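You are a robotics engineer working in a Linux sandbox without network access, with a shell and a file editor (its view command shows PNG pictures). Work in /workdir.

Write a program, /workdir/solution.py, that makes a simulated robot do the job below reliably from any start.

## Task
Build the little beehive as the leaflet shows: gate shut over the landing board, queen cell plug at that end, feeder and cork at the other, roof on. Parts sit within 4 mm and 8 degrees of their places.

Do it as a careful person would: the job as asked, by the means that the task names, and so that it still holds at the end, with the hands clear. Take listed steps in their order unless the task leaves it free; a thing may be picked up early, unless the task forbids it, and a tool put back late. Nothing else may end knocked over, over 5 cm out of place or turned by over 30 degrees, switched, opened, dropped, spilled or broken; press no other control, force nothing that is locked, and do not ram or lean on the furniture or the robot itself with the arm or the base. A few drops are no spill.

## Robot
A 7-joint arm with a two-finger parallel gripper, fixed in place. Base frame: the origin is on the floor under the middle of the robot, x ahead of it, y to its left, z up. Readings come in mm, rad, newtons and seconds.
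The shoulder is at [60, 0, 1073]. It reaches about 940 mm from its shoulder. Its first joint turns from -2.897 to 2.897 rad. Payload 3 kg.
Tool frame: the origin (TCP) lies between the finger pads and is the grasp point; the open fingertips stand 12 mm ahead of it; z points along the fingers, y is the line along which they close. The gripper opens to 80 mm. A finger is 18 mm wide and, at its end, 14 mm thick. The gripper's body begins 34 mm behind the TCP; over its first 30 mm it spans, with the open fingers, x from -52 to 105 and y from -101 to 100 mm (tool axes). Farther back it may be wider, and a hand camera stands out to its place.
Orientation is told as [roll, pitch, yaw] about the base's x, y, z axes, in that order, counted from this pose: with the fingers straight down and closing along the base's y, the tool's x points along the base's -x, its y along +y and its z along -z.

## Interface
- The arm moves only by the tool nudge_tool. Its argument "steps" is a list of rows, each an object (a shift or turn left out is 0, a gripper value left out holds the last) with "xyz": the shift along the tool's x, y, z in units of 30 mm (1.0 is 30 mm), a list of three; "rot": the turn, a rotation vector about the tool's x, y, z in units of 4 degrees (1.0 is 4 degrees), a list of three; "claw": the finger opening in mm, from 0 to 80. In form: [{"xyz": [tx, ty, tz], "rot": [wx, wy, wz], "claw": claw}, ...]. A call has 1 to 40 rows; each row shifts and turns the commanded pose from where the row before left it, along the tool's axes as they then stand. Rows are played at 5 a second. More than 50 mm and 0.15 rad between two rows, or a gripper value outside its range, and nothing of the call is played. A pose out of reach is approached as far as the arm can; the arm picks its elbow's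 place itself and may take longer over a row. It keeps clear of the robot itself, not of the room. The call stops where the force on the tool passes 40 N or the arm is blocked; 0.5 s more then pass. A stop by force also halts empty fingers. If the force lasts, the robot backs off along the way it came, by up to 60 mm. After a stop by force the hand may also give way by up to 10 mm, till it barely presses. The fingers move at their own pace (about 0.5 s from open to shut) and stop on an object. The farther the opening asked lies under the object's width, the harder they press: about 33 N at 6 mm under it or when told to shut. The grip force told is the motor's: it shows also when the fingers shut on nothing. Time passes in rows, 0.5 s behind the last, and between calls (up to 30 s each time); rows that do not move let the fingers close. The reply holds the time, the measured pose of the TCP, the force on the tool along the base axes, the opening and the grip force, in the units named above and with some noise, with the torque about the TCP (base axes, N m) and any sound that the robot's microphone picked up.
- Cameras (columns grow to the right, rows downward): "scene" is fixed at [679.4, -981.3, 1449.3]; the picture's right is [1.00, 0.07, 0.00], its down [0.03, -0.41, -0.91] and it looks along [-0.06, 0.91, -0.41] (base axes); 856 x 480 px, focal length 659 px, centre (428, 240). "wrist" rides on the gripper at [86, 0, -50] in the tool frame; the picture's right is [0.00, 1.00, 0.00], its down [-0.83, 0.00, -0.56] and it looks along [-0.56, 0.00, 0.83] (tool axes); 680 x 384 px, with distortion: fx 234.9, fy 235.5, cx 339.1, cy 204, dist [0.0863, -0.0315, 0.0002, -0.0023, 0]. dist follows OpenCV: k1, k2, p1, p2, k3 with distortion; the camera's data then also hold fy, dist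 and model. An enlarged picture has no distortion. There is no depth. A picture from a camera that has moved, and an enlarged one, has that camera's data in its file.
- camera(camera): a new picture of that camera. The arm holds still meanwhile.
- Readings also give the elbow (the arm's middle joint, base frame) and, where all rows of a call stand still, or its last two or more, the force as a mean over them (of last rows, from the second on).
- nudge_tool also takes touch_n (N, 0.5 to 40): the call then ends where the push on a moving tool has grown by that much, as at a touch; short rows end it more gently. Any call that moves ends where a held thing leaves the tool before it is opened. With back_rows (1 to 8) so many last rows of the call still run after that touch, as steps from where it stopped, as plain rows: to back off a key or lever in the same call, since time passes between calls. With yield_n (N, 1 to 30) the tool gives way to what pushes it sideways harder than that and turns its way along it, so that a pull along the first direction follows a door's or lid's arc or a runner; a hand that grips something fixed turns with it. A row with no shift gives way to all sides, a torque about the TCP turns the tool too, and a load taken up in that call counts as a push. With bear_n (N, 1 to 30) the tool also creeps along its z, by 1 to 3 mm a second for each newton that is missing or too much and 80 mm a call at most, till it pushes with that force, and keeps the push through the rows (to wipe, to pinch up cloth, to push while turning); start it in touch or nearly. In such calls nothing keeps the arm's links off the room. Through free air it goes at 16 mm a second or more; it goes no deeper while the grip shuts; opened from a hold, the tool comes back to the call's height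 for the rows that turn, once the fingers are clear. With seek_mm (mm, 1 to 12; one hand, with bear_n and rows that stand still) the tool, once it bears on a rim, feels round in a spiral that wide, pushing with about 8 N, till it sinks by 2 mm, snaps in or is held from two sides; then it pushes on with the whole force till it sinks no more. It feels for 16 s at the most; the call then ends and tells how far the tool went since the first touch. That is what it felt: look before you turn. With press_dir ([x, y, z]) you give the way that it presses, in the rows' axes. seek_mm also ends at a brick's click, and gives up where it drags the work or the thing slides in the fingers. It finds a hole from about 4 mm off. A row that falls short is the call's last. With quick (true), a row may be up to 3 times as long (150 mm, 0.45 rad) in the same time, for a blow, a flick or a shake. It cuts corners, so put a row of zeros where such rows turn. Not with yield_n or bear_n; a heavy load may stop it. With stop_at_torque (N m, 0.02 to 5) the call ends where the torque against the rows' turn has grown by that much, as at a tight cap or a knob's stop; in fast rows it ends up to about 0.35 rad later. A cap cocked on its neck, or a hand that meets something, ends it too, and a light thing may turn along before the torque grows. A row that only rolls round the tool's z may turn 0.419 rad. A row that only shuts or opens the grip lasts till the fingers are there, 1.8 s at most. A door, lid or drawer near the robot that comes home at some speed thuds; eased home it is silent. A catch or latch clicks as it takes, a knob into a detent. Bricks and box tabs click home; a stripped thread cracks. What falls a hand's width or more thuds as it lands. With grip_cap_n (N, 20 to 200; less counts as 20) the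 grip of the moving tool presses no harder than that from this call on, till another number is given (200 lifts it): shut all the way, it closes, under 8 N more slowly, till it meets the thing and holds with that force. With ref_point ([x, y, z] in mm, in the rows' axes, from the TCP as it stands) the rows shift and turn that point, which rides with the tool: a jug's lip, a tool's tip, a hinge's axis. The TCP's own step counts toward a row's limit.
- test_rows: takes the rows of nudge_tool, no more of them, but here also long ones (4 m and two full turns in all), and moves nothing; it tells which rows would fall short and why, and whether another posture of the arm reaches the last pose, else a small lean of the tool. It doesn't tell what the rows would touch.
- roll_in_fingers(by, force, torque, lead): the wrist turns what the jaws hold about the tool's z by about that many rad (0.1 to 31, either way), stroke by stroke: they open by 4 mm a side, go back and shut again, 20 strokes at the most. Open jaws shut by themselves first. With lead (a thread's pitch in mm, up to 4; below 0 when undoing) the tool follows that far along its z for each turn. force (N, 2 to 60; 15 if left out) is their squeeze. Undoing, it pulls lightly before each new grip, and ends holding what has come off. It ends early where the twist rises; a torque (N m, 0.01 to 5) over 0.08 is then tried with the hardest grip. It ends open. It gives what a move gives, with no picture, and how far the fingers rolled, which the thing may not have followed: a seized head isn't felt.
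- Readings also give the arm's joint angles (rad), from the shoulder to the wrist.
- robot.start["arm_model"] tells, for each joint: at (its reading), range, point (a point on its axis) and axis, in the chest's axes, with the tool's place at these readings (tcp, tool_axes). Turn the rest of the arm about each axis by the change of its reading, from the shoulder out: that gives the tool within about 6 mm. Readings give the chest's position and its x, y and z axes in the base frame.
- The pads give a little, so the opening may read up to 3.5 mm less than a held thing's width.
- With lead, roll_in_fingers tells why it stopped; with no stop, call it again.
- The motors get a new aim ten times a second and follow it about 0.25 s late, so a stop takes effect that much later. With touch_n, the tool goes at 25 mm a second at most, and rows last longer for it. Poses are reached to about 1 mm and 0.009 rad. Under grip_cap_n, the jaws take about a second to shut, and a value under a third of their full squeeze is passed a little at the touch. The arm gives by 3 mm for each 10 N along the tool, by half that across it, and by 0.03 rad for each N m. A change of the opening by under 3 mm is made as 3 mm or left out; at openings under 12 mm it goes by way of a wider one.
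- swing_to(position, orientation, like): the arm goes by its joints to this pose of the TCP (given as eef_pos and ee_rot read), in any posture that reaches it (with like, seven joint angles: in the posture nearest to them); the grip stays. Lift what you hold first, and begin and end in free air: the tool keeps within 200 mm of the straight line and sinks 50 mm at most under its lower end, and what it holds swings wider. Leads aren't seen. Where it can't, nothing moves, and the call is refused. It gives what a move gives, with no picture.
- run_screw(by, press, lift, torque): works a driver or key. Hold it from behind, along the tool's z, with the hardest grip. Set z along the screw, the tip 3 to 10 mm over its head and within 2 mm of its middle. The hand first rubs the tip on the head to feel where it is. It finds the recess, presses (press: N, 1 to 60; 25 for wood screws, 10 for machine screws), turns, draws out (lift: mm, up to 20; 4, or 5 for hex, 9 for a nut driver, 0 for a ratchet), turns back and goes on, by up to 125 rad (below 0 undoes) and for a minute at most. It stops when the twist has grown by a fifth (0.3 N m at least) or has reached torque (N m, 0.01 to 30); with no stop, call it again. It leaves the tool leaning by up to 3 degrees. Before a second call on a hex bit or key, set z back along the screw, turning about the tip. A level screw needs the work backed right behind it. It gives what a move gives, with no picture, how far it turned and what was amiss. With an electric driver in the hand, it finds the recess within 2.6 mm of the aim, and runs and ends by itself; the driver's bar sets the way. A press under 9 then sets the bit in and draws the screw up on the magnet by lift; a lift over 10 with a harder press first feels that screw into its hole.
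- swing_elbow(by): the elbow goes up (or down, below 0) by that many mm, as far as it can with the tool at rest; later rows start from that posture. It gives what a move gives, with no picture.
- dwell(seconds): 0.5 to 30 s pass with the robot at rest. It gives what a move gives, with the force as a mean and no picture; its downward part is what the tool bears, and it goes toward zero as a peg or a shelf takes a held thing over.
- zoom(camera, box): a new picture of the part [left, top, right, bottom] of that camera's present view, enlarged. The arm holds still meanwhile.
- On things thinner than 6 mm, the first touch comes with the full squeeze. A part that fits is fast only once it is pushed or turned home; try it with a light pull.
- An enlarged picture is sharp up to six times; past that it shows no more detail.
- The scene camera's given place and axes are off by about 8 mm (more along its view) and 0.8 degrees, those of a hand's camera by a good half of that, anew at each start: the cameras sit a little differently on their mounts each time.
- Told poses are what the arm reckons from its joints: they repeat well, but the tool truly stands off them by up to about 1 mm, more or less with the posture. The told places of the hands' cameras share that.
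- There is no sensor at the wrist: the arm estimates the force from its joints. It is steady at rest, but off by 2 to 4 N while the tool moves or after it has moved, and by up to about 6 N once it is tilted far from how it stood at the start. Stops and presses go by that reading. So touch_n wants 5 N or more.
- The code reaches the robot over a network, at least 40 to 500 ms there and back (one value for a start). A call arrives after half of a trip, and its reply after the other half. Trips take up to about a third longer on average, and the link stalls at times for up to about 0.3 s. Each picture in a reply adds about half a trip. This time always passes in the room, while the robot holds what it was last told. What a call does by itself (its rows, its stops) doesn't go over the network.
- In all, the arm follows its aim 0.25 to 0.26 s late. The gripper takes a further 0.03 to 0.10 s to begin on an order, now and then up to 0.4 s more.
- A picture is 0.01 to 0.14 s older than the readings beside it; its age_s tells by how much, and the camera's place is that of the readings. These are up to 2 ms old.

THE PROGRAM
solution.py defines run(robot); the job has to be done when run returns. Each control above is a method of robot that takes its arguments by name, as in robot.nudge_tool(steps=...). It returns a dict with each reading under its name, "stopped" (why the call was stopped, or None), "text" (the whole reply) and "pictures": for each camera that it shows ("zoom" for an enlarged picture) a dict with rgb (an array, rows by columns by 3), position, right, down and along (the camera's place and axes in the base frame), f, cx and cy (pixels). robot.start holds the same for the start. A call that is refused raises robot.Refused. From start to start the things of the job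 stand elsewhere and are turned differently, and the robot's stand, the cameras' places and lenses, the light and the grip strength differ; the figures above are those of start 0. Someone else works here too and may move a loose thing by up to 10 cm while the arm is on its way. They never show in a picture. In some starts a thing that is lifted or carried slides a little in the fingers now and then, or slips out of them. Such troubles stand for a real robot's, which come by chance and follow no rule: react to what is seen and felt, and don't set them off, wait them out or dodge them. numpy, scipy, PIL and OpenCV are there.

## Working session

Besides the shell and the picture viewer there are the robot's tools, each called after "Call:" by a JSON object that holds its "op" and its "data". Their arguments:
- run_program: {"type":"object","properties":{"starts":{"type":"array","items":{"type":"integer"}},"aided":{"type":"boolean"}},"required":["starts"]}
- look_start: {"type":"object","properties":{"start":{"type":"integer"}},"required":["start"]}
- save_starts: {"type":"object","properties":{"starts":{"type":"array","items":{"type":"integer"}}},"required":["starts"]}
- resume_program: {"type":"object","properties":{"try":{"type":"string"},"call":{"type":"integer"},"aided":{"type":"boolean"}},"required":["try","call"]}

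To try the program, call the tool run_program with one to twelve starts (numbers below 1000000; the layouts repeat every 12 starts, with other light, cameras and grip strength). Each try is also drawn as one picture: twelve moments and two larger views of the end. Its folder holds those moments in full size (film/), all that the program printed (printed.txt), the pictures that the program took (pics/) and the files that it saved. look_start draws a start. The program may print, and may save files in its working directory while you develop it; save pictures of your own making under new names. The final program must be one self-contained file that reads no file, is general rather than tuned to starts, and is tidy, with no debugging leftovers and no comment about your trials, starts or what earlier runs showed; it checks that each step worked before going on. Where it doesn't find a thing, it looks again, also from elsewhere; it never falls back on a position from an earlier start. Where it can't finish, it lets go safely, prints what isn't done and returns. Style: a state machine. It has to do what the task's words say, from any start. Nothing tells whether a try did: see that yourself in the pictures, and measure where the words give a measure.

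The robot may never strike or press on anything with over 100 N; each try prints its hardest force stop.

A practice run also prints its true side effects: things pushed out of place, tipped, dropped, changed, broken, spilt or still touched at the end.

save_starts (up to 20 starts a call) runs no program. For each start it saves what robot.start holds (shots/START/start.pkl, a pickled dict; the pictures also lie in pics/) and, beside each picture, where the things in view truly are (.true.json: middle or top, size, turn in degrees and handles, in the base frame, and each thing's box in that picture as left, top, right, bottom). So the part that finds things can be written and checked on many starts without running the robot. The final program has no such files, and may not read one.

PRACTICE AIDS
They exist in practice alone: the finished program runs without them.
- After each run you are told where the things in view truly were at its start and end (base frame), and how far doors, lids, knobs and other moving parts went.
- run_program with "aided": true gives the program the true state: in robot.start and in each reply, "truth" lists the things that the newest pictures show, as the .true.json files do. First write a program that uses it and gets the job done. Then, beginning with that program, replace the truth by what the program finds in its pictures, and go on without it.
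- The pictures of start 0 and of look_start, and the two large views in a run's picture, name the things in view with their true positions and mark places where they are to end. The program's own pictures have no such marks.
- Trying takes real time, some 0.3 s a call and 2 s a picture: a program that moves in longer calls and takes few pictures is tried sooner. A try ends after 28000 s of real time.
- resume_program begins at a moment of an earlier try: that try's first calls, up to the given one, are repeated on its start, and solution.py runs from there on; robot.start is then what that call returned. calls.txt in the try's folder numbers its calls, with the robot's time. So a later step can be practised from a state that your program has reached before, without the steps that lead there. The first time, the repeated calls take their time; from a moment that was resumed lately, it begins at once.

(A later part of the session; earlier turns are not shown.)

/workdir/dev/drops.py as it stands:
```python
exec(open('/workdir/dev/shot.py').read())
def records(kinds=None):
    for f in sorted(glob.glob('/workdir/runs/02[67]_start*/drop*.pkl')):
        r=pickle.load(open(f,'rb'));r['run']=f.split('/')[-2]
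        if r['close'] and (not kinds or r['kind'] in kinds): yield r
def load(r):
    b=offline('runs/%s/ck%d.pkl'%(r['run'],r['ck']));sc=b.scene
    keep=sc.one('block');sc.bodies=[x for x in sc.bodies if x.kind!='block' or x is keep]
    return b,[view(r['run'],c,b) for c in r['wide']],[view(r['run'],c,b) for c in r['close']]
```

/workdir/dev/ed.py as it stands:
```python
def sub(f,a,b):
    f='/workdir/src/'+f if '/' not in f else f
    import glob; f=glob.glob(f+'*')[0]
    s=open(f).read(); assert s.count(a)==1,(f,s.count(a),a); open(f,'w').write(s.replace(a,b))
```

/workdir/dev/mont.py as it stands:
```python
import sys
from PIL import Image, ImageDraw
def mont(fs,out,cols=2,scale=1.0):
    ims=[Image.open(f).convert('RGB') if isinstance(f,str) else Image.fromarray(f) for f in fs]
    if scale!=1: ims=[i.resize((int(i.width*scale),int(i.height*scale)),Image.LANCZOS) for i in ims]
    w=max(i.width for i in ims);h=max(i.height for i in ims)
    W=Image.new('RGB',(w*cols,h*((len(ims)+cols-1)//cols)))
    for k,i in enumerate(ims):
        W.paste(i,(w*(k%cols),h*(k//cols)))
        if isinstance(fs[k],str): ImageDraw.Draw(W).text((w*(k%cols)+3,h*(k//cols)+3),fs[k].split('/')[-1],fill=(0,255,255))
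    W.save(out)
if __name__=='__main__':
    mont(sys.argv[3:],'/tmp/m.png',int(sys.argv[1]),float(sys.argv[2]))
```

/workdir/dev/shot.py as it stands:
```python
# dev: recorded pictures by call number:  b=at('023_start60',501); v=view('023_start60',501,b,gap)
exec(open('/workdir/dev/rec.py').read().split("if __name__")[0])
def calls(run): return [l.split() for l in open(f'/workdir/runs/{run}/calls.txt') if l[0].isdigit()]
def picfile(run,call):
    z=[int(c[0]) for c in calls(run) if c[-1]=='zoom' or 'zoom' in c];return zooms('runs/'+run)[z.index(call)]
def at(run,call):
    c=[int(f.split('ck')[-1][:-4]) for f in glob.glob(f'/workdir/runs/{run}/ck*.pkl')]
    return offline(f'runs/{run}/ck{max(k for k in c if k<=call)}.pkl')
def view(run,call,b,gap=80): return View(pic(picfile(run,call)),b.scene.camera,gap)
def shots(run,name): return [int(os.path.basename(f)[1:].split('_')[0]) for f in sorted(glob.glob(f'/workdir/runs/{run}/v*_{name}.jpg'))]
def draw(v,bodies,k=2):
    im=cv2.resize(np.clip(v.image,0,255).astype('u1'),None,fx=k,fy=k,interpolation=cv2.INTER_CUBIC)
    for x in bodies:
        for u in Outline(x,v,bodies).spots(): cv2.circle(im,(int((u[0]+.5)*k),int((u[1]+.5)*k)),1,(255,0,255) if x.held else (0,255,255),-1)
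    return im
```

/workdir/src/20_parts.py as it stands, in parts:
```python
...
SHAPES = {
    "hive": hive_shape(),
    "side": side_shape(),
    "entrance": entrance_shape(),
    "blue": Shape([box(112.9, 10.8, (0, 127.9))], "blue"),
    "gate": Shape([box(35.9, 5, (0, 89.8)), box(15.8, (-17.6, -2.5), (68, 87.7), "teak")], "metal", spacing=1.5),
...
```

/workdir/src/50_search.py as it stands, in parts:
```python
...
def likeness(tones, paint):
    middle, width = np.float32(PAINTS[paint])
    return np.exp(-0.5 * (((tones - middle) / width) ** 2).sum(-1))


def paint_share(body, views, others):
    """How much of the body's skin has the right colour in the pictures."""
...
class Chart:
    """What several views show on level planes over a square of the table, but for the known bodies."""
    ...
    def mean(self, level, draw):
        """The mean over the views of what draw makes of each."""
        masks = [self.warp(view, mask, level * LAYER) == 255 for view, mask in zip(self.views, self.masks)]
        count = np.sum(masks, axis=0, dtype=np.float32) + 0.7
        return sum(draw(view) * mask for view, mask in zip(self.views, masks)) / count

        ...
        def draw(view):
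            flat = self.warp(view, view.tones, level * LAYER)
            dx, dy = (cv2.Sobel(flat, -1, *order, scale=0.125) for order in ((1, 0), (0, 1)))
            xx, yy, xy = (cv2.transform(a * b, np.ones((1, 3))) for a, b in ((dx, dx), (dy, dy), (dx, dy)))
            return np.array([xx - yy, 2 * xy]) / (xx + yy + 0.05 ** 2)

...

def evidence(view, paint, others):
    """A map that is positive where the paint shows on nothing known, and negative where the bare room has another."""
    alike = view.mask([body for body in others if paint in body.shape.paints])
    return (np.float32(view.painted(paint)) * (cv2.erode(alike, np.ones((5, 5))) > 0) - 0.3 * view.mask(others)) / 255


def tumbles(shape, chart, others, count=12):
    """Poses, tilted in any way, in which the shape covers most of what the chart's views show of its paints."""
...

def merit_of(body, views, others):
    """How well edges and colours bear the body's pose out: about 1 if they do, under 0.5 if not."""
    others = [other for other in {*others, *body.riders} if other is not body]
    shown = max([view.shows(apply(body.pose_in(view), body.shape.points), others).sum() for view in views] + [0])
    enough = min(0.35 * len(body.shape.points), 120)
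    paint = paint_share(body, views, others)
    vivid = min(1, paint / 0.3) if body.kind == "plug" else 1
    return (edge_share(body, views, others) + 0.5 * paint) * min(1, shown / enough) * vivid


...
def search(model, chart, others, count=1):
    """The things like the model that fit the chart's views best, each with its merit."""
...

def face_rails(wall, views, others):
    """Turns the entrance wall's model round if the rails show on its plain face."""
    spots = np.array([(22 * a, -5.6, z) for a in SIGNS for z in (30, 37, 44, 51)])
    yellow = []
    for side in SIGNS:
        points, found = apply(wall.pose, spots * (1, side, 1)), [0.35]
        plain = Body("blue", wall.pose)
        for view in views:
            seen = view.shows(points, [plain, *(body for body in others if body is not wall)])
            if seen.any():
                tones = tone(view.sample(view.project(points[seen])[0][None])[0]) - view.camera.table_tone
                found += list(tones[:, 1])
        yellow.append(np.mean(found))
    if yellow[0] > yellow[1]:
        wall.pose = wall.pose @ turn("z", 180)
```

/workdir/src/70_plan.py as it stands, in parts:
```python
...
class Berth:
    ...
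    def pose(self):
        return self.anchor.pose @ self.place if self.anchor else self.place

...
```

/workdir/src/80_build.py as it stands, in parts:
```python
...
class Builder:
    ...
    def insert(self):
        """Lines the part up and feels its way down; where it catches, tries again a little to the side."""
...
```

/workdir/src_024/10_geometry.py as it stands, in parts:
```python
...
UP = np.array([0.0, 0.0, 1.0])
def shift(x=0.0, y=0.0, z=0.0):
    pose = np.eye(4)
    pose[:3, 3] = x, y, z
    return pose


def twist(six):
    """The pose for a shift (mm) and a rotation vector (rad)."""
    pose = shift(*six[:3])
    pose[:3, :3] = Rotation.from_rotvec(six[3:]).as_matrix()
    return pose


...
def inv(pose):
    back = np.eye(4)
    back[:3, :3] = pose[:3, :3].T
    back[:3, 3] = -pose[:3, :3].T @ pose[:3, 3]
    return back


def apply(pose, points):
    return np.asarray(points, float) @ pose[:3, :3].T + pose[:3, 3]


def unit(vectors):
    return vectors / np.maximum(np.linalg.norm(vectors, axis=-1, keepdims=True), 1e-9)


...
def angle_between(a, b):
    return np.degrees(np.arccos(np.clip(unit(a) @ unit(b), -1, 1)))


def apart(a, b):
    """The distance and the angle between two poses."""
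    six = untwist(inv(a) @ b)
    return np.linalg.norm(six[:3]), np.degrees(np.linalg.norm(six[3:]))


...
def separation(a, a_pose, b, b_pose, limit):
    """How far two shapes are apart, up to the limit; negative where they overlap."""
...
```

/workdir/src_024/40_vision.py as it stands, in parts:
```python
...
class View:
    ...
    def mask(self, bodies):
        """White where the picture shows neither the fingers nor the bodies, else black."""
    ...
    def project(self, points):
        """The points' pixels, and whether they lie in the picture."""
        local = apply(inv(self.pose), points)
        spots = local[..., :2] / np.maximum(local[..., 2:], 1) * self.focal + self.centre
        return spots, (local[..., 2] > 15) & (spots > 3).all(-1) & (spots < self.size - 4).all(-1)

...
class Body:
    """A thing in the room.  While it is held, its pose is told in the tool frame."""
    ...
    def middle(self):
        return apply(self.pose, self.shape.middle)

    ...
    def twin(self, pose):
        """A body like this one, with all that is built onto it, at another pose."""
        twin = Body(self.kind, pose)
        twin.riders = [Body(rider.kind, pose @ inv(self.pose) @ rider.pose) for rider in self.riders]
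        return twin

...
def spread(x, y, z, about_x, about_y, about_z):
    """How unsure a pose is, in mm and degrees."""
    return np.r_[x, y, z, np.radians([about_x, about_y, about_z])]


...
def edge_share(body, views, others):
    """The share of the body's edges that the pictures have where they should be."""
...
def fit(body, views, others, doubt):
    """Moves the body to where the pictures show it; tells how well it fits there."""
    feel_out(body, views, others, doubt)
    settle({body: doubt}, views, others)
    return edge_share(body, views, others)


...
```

View /tmp/m.png

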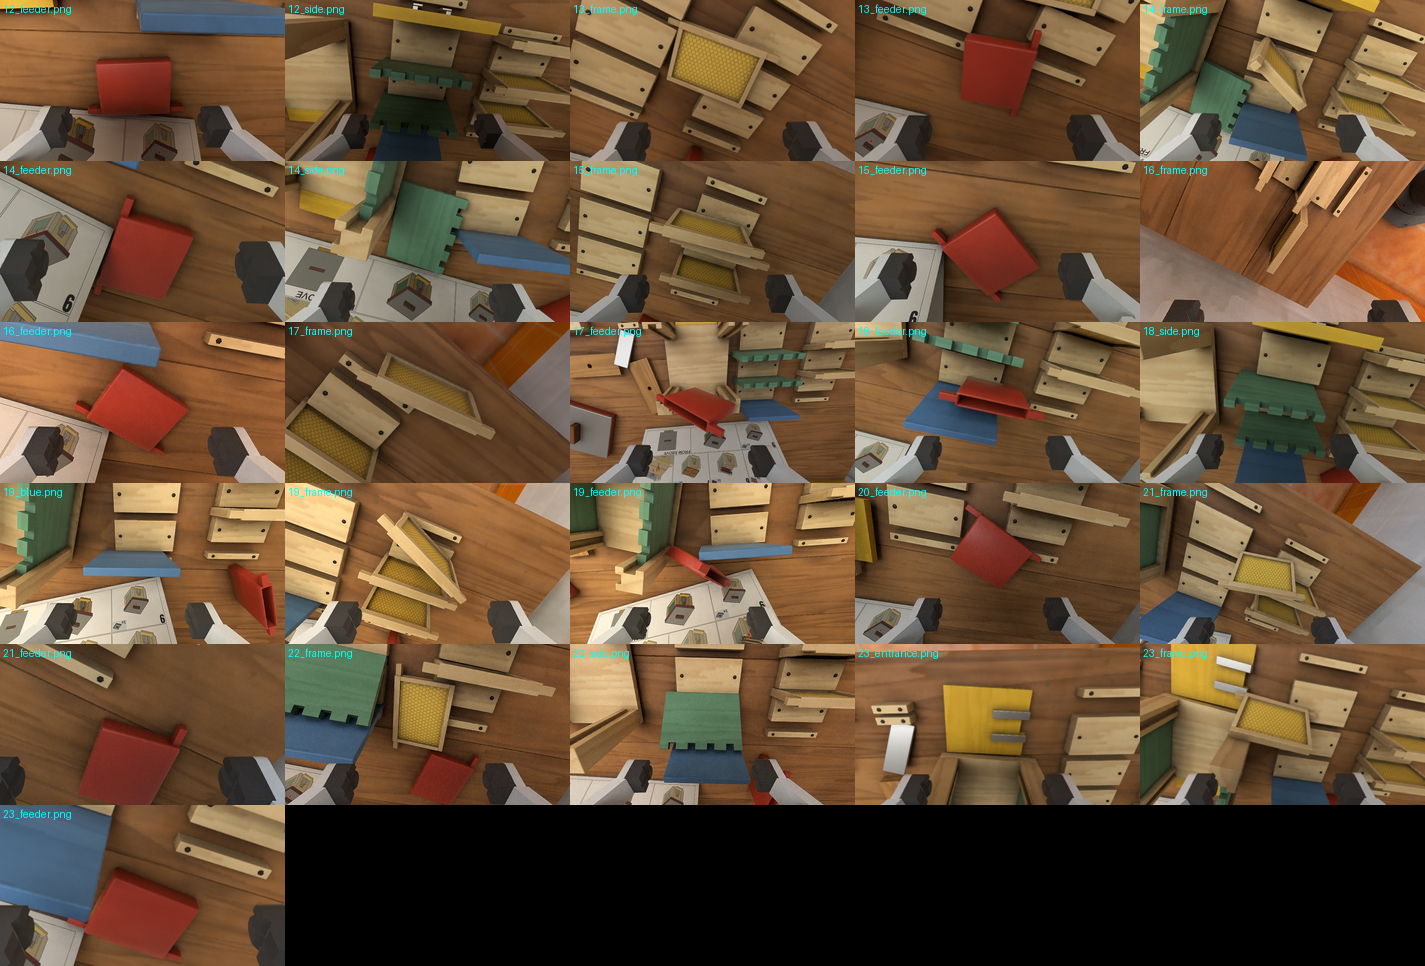

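```bash
cd /workdir; cat > /tmp/t5.py <<'E'
exec(open('/workdir/dev/drops.py').read())
kinds=sys.argv[1].split(',');only=sys.argv[2:]
for r in records(kinds):
    if only and r['run'][-2:] not in only: continue
    b,wide,close=load(r);sc=b.scene;others=sc.bodies;kind=r['kind'];t0=time.time()
    ps=tumbles(SHAPES[kind],Chart(wide,others,r['lost'],220,sc.table),others,3)
    e1=[np.linalg.norm(apply(p,SHAPES[kind].middle)-r['true']) for p in ps]
    vs=close
    ps=tumbles(SHAPES[kind],Chart(vs,others,r['true']+(15,-15,0),70,sc.table),others);res=[]
    for p in ps:
        x=Body(kind,p);fit(x,vs,others,spread(4,4,4,5,5,5));fit(x,vs,others,spread(2,2,2,2,2,2));res.append((merit_of(x,vs,others),x,p))
    k=int(np.argmax([m[0] for m in res]));m,x,p=res[k]
    err=np.linalg.norm(x.middle-r['true']);tilt=angle_between(x.pose[:3,2],UP)
    print(r['run'][-2:],kind,'wide',np.round(e1),'| best #%d %.2f err %.1f tilt %.0f/%d'%(k,m,err,tilt,r['raw']['tilt']),'nearest %.0f'%min(np.linalg.norm(y[1].middle-r['true']) for y in res),'%.0fs'%(time.time()-t0),'' if err<4 and abs(tilt-r['raw']['tilt'])<4 else 'BAD',flush=True)
    cv2.imwrite('/tmp/o_%s_%s.png'%(r['run'][-2:],kind),draw(vs[1],[x],1)[...,::-1])
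E
export OMP_NUM_THREADS=1; python3 /tmp/t5.py side,blue,entrance,frame > /tmp/a.txt & python3 /tmp/t5.py feeder > /tmp/b.txt; wait; cat /tmp/a.txt /tmp/b.txt
```

```text
12 side wide [104.  10.  60.] | best #4 0.37 err 79.8 tilt 83/8 nearest 16 11s BAD
13 frame wide [18. 27. 35.] | best #0 1.13 err 1.0 tilt 88/88 nearest 1 11s 
14 frame wide [35. 47. 28.] | best #6 0.23 err 28.5 tilt 88/90 nearest 17 12s BAD
14 side wide [ 52.  89. 152.] | best #0 1.23 err 1.1 tilt 79/79 nearest 1 11s 
15 frame wide [300. 313. 296.] | best #5 0.31 err 44.0 tilt 85/0 nearest 35 12s BAD
16 frame wide [458. 453. 473.] | best #3 0.88 err 37.3 tilt 15/173 nearest 15 7s BAD
17 frame wide [236. 234. 278.] | best #2 0.42 err 124.9 tilt 106/0 nearest 102 11s BAD
18 side wide [41. 43. 12.] | best #6 0.46 err 68.2 tilt 91/8 nearest 19 11s BAD
19 blue wide [80. 72. 50.] | best #0 0.42 err 73.3 tilt 154/8 nearest 63 11s BAD
19 frame wide [264. 284. 284.] | best #11 0.40 err 13.6 tilt 79/0 nearest 10 12s BAD
21 frame wide [15. 19. 50.] | best #0 1.03 err 1.4 tilt 27/27 nearest 1 12s 
22 frame wide [60. 13. 35.] | best #0 1.15 err 1.6 tilt 101/102 nearest 1 10s 
22 side wide [14. 48. 35.] | best #5 0.85 err 6.9 tilt 57/50 nearest 5 11s BAD
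23 entrance wide [37. 18. 69.] | best #2 1.04 err 0.9 tilt 90/90 nearest 1 12s 
23 frame wide [14. 53. 37.] | best #0 0.89 err 0.8 tilt 159/159 nearest 1 12s 
12 feeder wide [44. 47. 31.] | best #0 1.04 err 1.0 tilt 90/90 nearest 1 10s 
13 feeder wide [12. 13. 16.] | best #2 1.08 err 0.8 tilt 86/85 nearest 1 11s 
14 feeder wide [14. 19. 19.] | best #0 1.03 err 1.5 tilt 90/90 nearest 2 10s 
15 feeder wide [13. 13. 26.] | best #0 1.11 err 0.4 tilt 90/90 nearest 0 10s 
16 feeder wide [12. 17. 22.] | best #0 1.12 err 2.1 tilt 90/90 nearest 2 10s 
17 feeder wide [25. 38. 38.] | best #4 0.62 err 17.6 tilt 40/40 nearest 10 11s BAD
18 feeder wide [44. 25. 49.] | best #8 0.41 err 15.6 tilt 35/0 nearest 16 11s BAD
19 feeder wide [72. 71. 48.] | best #6 1.06 err 1.2 tilt 51/51 nearest 1 11s 
20 feeder wide [11. 13. 24.] | best #2 1.02 err 1.8 tilt 90/90 nearest 2 11s 
21 feeder wide [13. 12. 17.] | best #0 1.11 err 0.7 tilt 90/90 nearest 0 11s 
23 feeder wide [ 9. 19. 27.] | best #2 1.03 err 0.9 tilt 90/90 nearest 1 11s 
```

```bash
cd /workdir; cat > /tmp/e.py <<'E'
import sys,re; sys.path.insert(0,'/workdir/dev')
p='/workdir/src/50_search.py';s=open(p).read()
a=s.index('def evidence(');b=s.index('def merit_of(')
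new='''class Clues:
    """What one view shows of a shape's paints and of edges, and how far off the known bodies are in it."""

    def __init__(self, view, shape, others):
        self.view, self.eye, picks = view, view.pose[:3, 3], np.random.default_rng(0).permutation
        skin, edges = picks(len(shape.skin))[:80], picks(np.flatnonzero(~shape.limb))[:60]
        self.points = np.vstack([shape.skin[skin], shape.points[edges], shape.points[edges] + shape.tangents[edges]]) - shape.middle
        self.normals = np.vstack([shape.normals[skin], shape.first[edges], shape.second[edges]])
        self.parts = np.cumsum([len(skin), len(edges)])
        paints, self.layers = np.unique(shape.paints[skin], return_inverse=True)
        tones = view.tones - np.float32(view.camera.table_tone)
        self.paints = np.array([cv2.GaussianBlur(
            (np.maximum(likeness(tones, paint), likeness(tones + np.float32(0.6 * UP), paint)) - 0.3)
            * (view.mask([body for body in others if paint in body.shape.paints]) > 0), (0, 0), 1.5) for paint in paints])
        slopes = cv2.Sobel(view.tones, -1, 1, 0, scale=0.125) + 1j * cv2.Sobel(view.tones, -1, 0, 1, scale=0.125)
        edges = (slopes ** 2).sum(2) / ((abs(slopes) ** 2).sum(2) + 0.04 ** 2)
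        self.edges = cv2.GaussianBlur(edges.real, (0, 0), 2) + 1j * cv2.GaussianBlur(edges.imag, (0, 0), 2)
        known = np.vstack([apply(body.pose, body.shape.cloud) for body in others])
        pixels, inside = view.project(known)
        self.depth = np.where(view.mask([]), 999, 0).astype(np.float32)
        np.minimum.at(self.depth, tuple(pixels[inside].astype(int).T[::-1]), np.linalg.norm(known[inside] - self.eye, axis=1))
        self.depth = cv2.erode(self.depth, np.ones((7, 7)))

    def worth(self, middles, turns):
        """How well the view bears out each of many poses, given by the middle and the transposed rotation."""
        spots = middles[:, None] + self.points @ turns
        pixels, inside = self.view.project(spots)
        x, y = np.moveaxis(pixels * inside[..., None], -1, 0).astype(int)
        seen = inside & (np.linalg.norm(spots - self.eye, axis=2) < self.depth[y, x])
        facing = np.maximum((turns @ unit(self.eye - middles)[..., None])[..., 0] @ self.normals.T, 0)
        skin, edge, ahead = np.split(np.arange(len(self.points)), self.parts)
        along = unit(pixels[:, ahead] - pixels[:, edge]) @ (1, -1j)
        edges = -(self.edges[y[:, edge], x[:, edge]] * along ** 2).real - 0.1
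        return (3 * (self.paints[self.layers, y[:, skin], x[:, skin]] * seen[:, skin] * facing[:, skin]).mean(1)
                + 2 * (edges * seen[:, edge] * (facing[:, edge] + facing[:, ahead] > 0)).mean(1))


def tumbles(shape, views, others, low, high, count=10):
    """The poses, tilted in any way and with the middle between the corners, that the views bear out best."""
    random, clues = np.random.default_rng(0), [Clues(view, shape, others) for view in views]

    def worth(middles, turns):
        turns = turns.inv().as_matrix()
        sunk = np.maximum(low[2] - middles[:, 2] - (turns[..., 2] @ clues[0].points.T).min(1), 0)
        return np.mean([clue.worth(middles, turns) for clue in clues], axis=0) - sunk / 100

    middles, turns = random.uniform(low, high, (12000, 3)), Rotation.random(12000, random)
    best = np.argsort(-worth(middles, turns))
    for width, keep in zip(np.geomspace(1, 0.08, 24), np.geomspace(250, 30, 24).astype(int)):
        picks = np.repeat(best[:keep], 16)
        steps = random.normal(size=(len(picks), 6)) * width * spread(12, 12, 12, 20, 20, 20)
        steps[::16] = 0
        middles, turns = middles[picks] + steps[:, :3], Rotation.from_rotvec(steps[:, 3:]) * turns[picks]
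        scores = worth(middles, turns)
        best = scores.reshape(-1, 16).argmax(1) + 16 * np.arange(keep)
        best = best[np.argsort(-scores[best])]
    poses = []
    for pose in (twist(np.r_[middles[k], turns[k].as_rotvec()]) for k in best):
        if all(max(apart(pose, other)) > 10 for other in poses):
            poses.append(pose)
    return [pose @ shift(*-shape.middle) for pose in poses[:count]]


'''
open(p,'w').write(s[:a]+new+s[b:])
s=open('/tmp/t5.py').read()
s=s.replace("tumbles(SHAPES[kind],Chart(wide,others,r['lost'],220,sc.table),others,3)","tumbles(SHAPES[kind],wide,others,np.r_[r['lost'][:2]-220,sc.table],np.r_[r['lost'][:2]+220,sc.table+170],3)")
s=s.replace("tumbles(SHAPES[kind],Chart(vs,others,r['true']+(15,-15,0),70,sc.table),others)","tumbles(SHAPES[kind],vs,others,np.r_[r['true'][:2]-40,sc.table],np.r_[r['true'][:2]+60,r['true'][2]+50])")
open('/tmp/t5.py','w').write(s)
E
python3 /tmp/e.py; export OMP_NUM_THREADS=1; python3 /tmp/t5.py side,blue,entrance,frame > /tmp/a.txt 2>&1 & python3 /tmp/t5.py feeder > /tmp/b.txt 2>&1; wait; cat /tmp/a.txt /tmp/b.txt
```

```text
12 side wide [37. 65. 42.] | best #7 0.50 err 7.6 tilt 168/8 nearest 8 15s BAD
13 frame wide [7. 3. 6.] | best #0 1.13 err 1.0 tilt 88/88 nearest 1 12s 
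14 frame wide [175. 153. 180.] | best #4 0.91 err 1.1 tilt 90/90 nearest 1 15s 
14 side wide [ 4.  3. 12.] | best #0 1.23 err 1.1 tilt 79/79 nearest 1 10s 
15 frame wide [88. 66. 51.] | best #1 0.96 err 0.9 tilt 0/0 nearest 1 13s 
16 frame wide [112. 100. 132.] | best #8 0.71 err 64.2 tilt 45/173 nearest 13 9s BAD
17 frame wide [ 7. 75. 49.] | best #0 0.90 err 0.8 tilt 0/0 nearest 1 13s 
18 side wide [47. 60. 62.] | best #0 1.19 err 0.9 tilt 8/8 nearest 1 13s 
19 blue wide [44. 41. 58.] | best #0 1.19 err 1.8 tilt 172/8 nearest 2 12s BAD
19 frame wide [21. 43. 30.] | best #0 0.99 err 1.0 tilt 0/0 nearest 1 13s 
21 frame wide [9. 6. 6.] | best #0 1.03 err 1.4 tilt 27/27 nearest 1 13s 
22 frame wide [ 8.  5. 19.] | best #0 1.15 err 1.6 tilt 101/102 nearest 1 11s 
22 side wide [ 5.  3. 12.] | best #0 1.32 err 1.5 tilt 50/50 nearest 1 11s 
23 entrance wide [14. 14. 16.] | best #0 1.04 err 0.9 tilt 90/90 nearest 1 10s 
23 frame wide [279.  13.  69.] | best #1 0.89 err 0.8 tilt 159/159 nearest 1 10s 
12 feeder wide [5. 8. 6.] | best #0 1.04 err 1.0 tilt 90/90 nearest 1 13s 
13 feeder wide [ 6.  2. 13.] | best #0 1.08 err 0.8 tilt 86/85 nearest 1 13s 
14 feeder wide [ 8.  8. 25.] | best #0 1.03 err 1.6 tilt 90/90 nearest 2 12s 
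15 feeder wide [10.  8. 13.] | best #0 1.11 err 0.4 tilt 90/90 nearest 0 11s 
16 feeder wide [ 5.  8. 22.] | best #1 1.12 err 2.1 tilt 90/90 nearest 2 11s 
17 feeder wide [ 5.  1. 83.] | best #0 0.98 err 1.1 tilt 40/40 nearest 1 14s 
18 feeder wide [13.  5.  8.] | best #0 1.00 err 1.0 tilt 1/0 nearest 1 13s 
19 feeder wide [11. 85. 18.] | best #1 1.06 err 1.2 tilt 51/51 nearest 1 14s 
20 feeder wide [2. 9. 2.] | best #0 1.02 err 2.2 tilt 89/90 nearest 2 11s 
21 feeder wide [4. 9. 8.] | best #2 1.11 err 0.7 tilt 90/90 nearest 1 11s 
23 feeder wide [ 2.  8. 13.] | best #1 1.03 err 0.9 tilt 90/90 nearest 1 12s 
```

```bash
cd /workdir; export OMP_NUM_THREADS=1; python3 /tmp/t5.py gate,cover > /tmp/a.txt 2>&1 & python3 /tmp/t5.py plug,cork > /tmp/b.txt 2>&1; wait; cat /tmp/a.txt /tmp/b.txt | sed 's/nearest/n/; s/wide //; s/  */ /g'
```

```text
12 gate [ 18. 258. 251.] | best #1 1.04 err 1.1 tilt 90/90 n 1 13s 
12 cover [ 2. 23. 22.] | best #0 0.92 err 1.5 tilt 0/0 n 1 13s 
13 gate [17. 20. 13.] | best #2 1.14 err 1.2 tilt 77/77 n 1 11s 
13 cover [ 11. 47. 171.] | best #0 0.98 err 1.4 tilt 0/0 n 1 11s 
14 gate [ 6. 13. 6.] | best #3 0.93 err 13.7 tilt 90/90 n 1 13s BAD
14 cover [113. 73. 135.] | best #0 0.88 err 1.4 tilt 6/6 n 1 15s 
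15 gate [ 21. 206. 217.] | best #2 0.87 err 0.6 tilt 90/90 n 1 15s 
15 cover [126. 121. 104.] | best #0 0.97 err 1.0 tilt 0/0 n 1 15s 
16 gate [ 4. 6. 13.] | best #2 1.05 err 16.7 tilt 91/90 n 2 12s BAD
16 cover [ 5. 14. 17.] | best #4 1.11 err 2.0 tilt 0/0 n 2 13s 
18 cover [139. 33. 178.] | best #1 0.97 err 1.2 tilt 0/0 n 1 13s 
19 gate [ 98. 88. 132.] | best #1 0.97 err 1.8 tilt 90/90 n 1 14s 
19 cover [ 26. 89. 124.] | best #1 1.09 err 1.0 tilt 6/6 n 1 14s 
20 cover [ 20. 33. 178.] | best #1 1.02 err 1.8 tilt 0/0 n 2 12s 
21 gate [ 14. 137. 127.] | best #3 1.04 err 1.0 tilt 90/90 n 1 12s 
21 cover [ 11. 21. 190.] | best #0 1.00 err 1.0 tilt 0/0 n 1 13s 
22 cover [ 15. 133. 164.] | best #0 1.03 err 1.5 tilt 6/6 n 2 13s 
23 gate [15. 7. 19.] | best #3 1.15 err 0.9 tilt 77/77 n 1 14s 
23 cover [100. 106. 194.] | best #0 0.83 err 0.7 tilt 63/63 n 1 14s 
14 plug [ 18. 252. 4.] | best #7 0.43 err 16.5 tilt 155/76 n 17 14s BAD
14 cork [60. 60. 59.] | best #2 0.58 err 49.5 tilt 15/0 n 38 11s BAD
15 plug [ 16. 179. 181.] | best #0 0.38 err 14.7 tilt 101/76 n 15 13s BAD
15 cork [205. 204. 205.] | best #0 0.38 err 37.7 tilt 70/0 n 22 11s BAD
16 plug [15. 17. 18.] | best #0 0.94 err 1.7 tilt 90/90 n 2 13s 
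16 cork [3. 2. 4.] | best #4 0.87 err 1.5 tilt 0/0 n 2 13s 
18 plug [14. 16. 18.] | best #9 0.40 err 18.0 tilt 143/76 n 16 12s BAD
18 cork [ 4. 38. 176.] | best #0 1.00 err 1.7 tilt 55/55 n 2 13s 
19 cork [127. 141. 133.] | best #4 0.65 err 47.7 tilt 94/88 n 1 13s BAD
20 plug [14. 15. 16.] | best #9 0.46 err 6.0 tilt 137/90 n 6 13s BAD
20 cork [189. 208. 186.] | best #7 0.59 err 115.8 tilt 64/0 n 110 12s BAD
21 plug [ 15. 254. 217.] | best #0 1.00 err 0.8 tilt 77/76 n 1 14s 
21 cork [217. 216. 64.] | best #5 0.77 err 0.7 tilt 0/0 n 1 13s 
22 cork [156. 153. 152.] | best #2 0.80 err 1.2 tilt 1/0 n 1 13s 
23 plug [268. 267. 259.] | best #5 0.43 err 21.0 tilt 99/90 n 17 14s BAD
23 cork [169. 167. 166.] | best #1 0.60 err 0.6 tilt 0/0 n 1 13s 
```

```bash
cd /workdir; cat > /tmp/e.py <<'E'
import sys,re; sys.path.insert(0,'/workdir/dev')
from ed import sub
sub('50_','''        skin, edges = picks(len(shape.skin))[:80], picks(np.flatnonzero(~shape.limb))[:60]
''','''        skin = picks(len(shape.skin))[:80]
        edges = np.r_[picks(np.flatnonzero(~shape.limb))[:50], picks(np.flatnonzero(shape.limb))[:100]]
        self.limb, grain = shape.limb[edges], view.focal / np.linalg.norm(self.eye - near)
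''')
sub('50_','def __init__(self, view, shape, others):','def __init__(self, view, shape, others, near):')
sub('50_','''        self.depth = np.where(view.mask([]), 999, 0).astype(np.float32)
''','''        self.depth = np.full(view.image.shape[:2], 999, np.float32)
''')
sub('50_','''        self.depth = cv2.erode(self.depth, np.ones((7, 7)))
''','''        self.depth = np.where(view.mask(others), 999, cv2.erode(self.depth, np.ones([int(9 * grain)] * 2))) * (view.mask([]) > 0)
''')
sub('50_','''        edges = -(self.edges[y[:, edge], x[:, edge]] * along ** 2).real - 0.1
''','''        edges = -(self.edges[y[:, edge], x[:, edge]] * along ** 2).real - 0.1
        first, second = facing[:, edge] > 0, facing[:, ahead] > 0
        edges *= seen[:, edge] * np.where(self.limb, 3 * (first != second), first | second)
''')
sub('50_','''
                + 2 * (edges * seen[:, edge] * (facing[:, edge] + facing[:, ahead] > 0)).mean(1))''','''
                + edges.sum(1) / 25)''')
sub('50_','Clues(view, shape, others) for','Clues(view, shape, others, (low + high) / 2) for')
sub('50_','spread(12, 12, 12, 20, 20, 20)','spread(*[shape.radius / 6] * 3, 20, 20, 20)')
sub('50_','''def face_rails(''','''def search_fallen(model, views, others, low, high):
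    """Ways in which a thing like the model may lie, lean or hang between the corners, each with its merit."""
    found = []
    for pose in tumbles(model.shape, views, others, low, high):
        body = model.twin(pose)
        for doubt in (4, 2):
            fit(body, views, others, spread(*[doubt] * 6))
        gap = apply(body.pose, body.shape.points)[:, 2].min() - low[2]
        for other in others:
            gap = separation(body.shape, body.pose, other.shape, other.pose, gap)
        found.append((merit_of(body, views, others) - 0.05 * np.clip(abs(gap) - 2.5, 0, 8), body))
    return found


def face_rails(''')
E
python3 /tmp/e.py; cat > /tmp/t5.py <<'E'
exec(open('/workdir/dev/drops.py').read())
kinds=sys.argv[1].split(',');only=sys.argv[2:]
for r in records(kinds):
    if only and r['run'][-2:] not in only: continue
    b,wide,close=load(r);sc=b.scene;others=sc.bodies;kind=r['kind'];t0=time.time();M=Body(kind)
    known=[o for o in others if o.kind not in('block','stand')]
    def both(vs,mid,half,top):
        res=[(m,x,'f') for m,x in search_fallen(M,vs,others,np.r_[mid[:2]-half,sc.table],np.r_[mid[:2]+half,top])]
        res+=[(m,x,'r') for m,x in search(M,Chart(vs,known,mid,half+60,sc.table),others,3)]
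        return sorted(res,key=lambda q:-q[0])
    w=both(wide,r['lost'],200,sc.table+170);d=[]
    for m,x,s in w:
        if all(np.linalg.norm(x.middle-y.middle)>60 for _,y,_ in d): d.append((m,x,s))
    m,x,s=both(close,r['true']+(10,-10,0),55,r['true'][2]+50)[0]
    err=np.linalg.norm(x.middle-r['true']);tilt=angle_between(x.pose[:3,2],UP)
    print(r['run'][-2:],kind,*['%s%.2f@%.0f'%(s,m,np.linalg.norm(y.middle-r['true'])) for m,y,s in d[:3]],'| %s%.2f err %.1f tilt %.0f/%d'%(s,m,err,tilt,r['raw']['tilt']),'%.0fs'%(time.time()-t0),'' if err<4 and abs(tilt-r['raw']['tilt'])<4 else 'BAD',flush=True)
    cv2.imwrite('/tmp/o_%s_%s.png'%(r['run'][-2:],kind),draw(close[1],[x],1)[...,::-1])
E
export OMP_NUM_THREADS=1; timeout 570 python3 /tmp/t5.py gate,plug > /tmp/a.txt 2>&1 & timeout 570 python3 /tmp/t5.py cork,frame > /tmp/b.txt 2>&1; wait; cat /tmp/a.txt /tmp/b.txt
```

```text
12 gate f0.78@207 f0.76@12 f0.70@273 | f1.04 err 1.0 tilt 90/90 25s 
13 gate f1.29@1 | f1.14 err 1.2 tilt 77/77 24s 
14 gate f0.98@16 f0.64@119 f0.52@138 | r0.92 err 57.1 tilt 80/90 24s BAD
14 plug r0.85@2 r0.10@94 r0.02@148 | f0.94 err 1.6 tilt 76/76 30s 
15 gate r0.91@253 f0.75@15 f0.58@223 | f0.87 err 0.6 tilt 90/90 27s 
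15 plug r0.76@3 f0.54@182 r0.14@192 | f0.86 err 0.2 tilt 77/76 33s 
16 gate f1.12@1 r0.50@142 r0.39@188 | f0.94 err 1.9 tilt 89/90 26s 
16 plug r0.99@2 f0.53@199 r0.15@252 | f0.96 err 1.7 tilt 90/90 31s 
18 plug r0.82@3 f0.49@191 r0.13@82 | f0.95 err 1.1 tilt 76/76 29s 
19 gate r0.91@151 f0.76@110 r0.68@11 | f0.96 err 1.6 tilt 90/90 25s 
20 plug r0.97@2 r0.13@268 f0.11@188 | f0.95 err 1.8 tilt 90/90 30s 
21 gate f0.98@1 r0.64@127 f0.63@132 | f1.04 err 1.0 tilt 90/90 26s 
21 plug r0.92@2 f0.48@205 r0.13@117 | f1.05 err 0.8 tilt 77/76 31s 
23 gate f1.20@1 r0.82@111 f0.69@180 | r1.15 err 0.9 tilt 77/77 24s 
23 plug r0.81@1 r0.57@326 f0.55@259 | f0.81 err 0.1 tilt 90/90 32s 
13 frame f1.24@1 f0.47@62 r0.44@168 | f1.13 err 1.0 tilt 88/88 16s 
14 frame f0.53@182 f0.44@190 f0.29@106 | f0.90 err 1.1 tilt 90/90 18s 
14 cork f0.58@39 r0.51@247 f0.46@163 | f0.86 err 0.7 tilt 1/0 29s 
15 frame f0.76@13 f0.67@58 f0.55@64 | f0.96 err 0.9 tilt 0/0 19s 
15 cork r0.39@297 r0.39@67 f0.37@557 | r0.34 err 62.8 tilt 90/0 27s BAD
16 frame r0.55@6 f0.54@114 f0.53@71 | r0.71 err 9.6 tilt 1/173 12s BAD
16 cork f0.92@1 f0.46@71 r0.44@88 | f0.88 err 1.5 tilt 0/0 31s 
17 frame r0.87@1 f0.51@120 f0.12@80 | r0.90 err 0.8 tilt 0/0 19s 
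18 cork f0.88@8 f0.42@77 r0.34@90 | f1.00 err 1.7 tilt 55/55 28s 
19 frame f0.94@1 f0.41@103 f0.35@80 | f0.99 err 1.0 tilt 0/0 18s 
19 cork r0.59@143 f0.58@136 f0.58@200 | f0.57 err 0.8 tilt 35/88 29s BAD
20 cork r0.47@222 r0.41@148 f0.40@159 | r0.43 err 129.4 tilt 90/0 26s BAD
21 frame f1.03@1 r0.24@190 | f1.00 err 1.4 tilt 27/27 18s 
21 cork f0.84@1 r0.45@191 r0.34@218 | f0.77 err 0.6 tilt 0/0 30s 
22 frame f1.10@2 f0.53@126 r0.23@337 | f1.15 err 1.6 tilt 101/102 17s 
22 cork f0.74@2 f0.47@73 f0.46@121 | f0.79 err 1.2 tilt 1/0 29s 
23 frame f0.67@260 f0.39@23 f0.36@241 | f0.89 err 0.8 tilt 159/159 17s 
23 cork f0.52@4 r0.33@156 r0.28@145 | f0.73 err 70.5 tilt 99/0 29s BAD
```

```bash
cd /workdir; cat > /tmp/t6.py <<'E'
exec(open('/workdir/dev/drops.py').read())
for r in records(('gate',)):
    n=r['run'][-2:]
    if n not in('14','15','19','23'): continue
    b,wide,close=load(r);sc=b.scene;others=sc.bodies
    known=[o for o in others if o.kind not in('block','stand')]
    vs,mid,half=(close,r['true']+(10,-10,0),115) if n=='14' else (wide,r['lost'],260)
    for m,x in search(Body('gate'),Chart(vs,known,mid,half,sc.table),others,1):
        print(n,m,x.middle.round(),edge_share(x,vs,others),paint_share(x,vs,others),sorted((round(separation(x.shape,x.pose,o.shape,o.pose,30),1),o.kind) for o in others)[:2])
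        cv2.imwrite('/tmp/g%s.png'%n,draw(vs[1],[x],1)[...,::-1])
E
python3 /tmp/t6.py; python3 dev/mont.py 2 0.8 /tmp/g14.png /tmp/g15.png /tmp/g19.png /tmp/g23.png
```

```text
14 0.9211474190683421 [593. 105. 748.] 0.9211474190683422 0.0 [(np.float64(-14.9), 'block'), (np.float64(-2.5), 'cork')]
15 0.9077285448584865 [713. -15. 745.] 0.9053486953053783 0.004759699106216431 [(np.float64(-14.6), 'block'), (np.float64(0.7), 'cork')]
19 0.9081779956696063 [726. -25. 747.] 0.8320972388036775 0.2535265386104584 [(np.float64(-14.7), 'block'), (np.float64(-0.5), 'cork')]
23 1.2015730339207051 [620. 244. 745.] 0.869291474214971 0.6645631194114685 [(np.float64(2.9), 'plug'), (np.float64(9.0), 'cover')]
```

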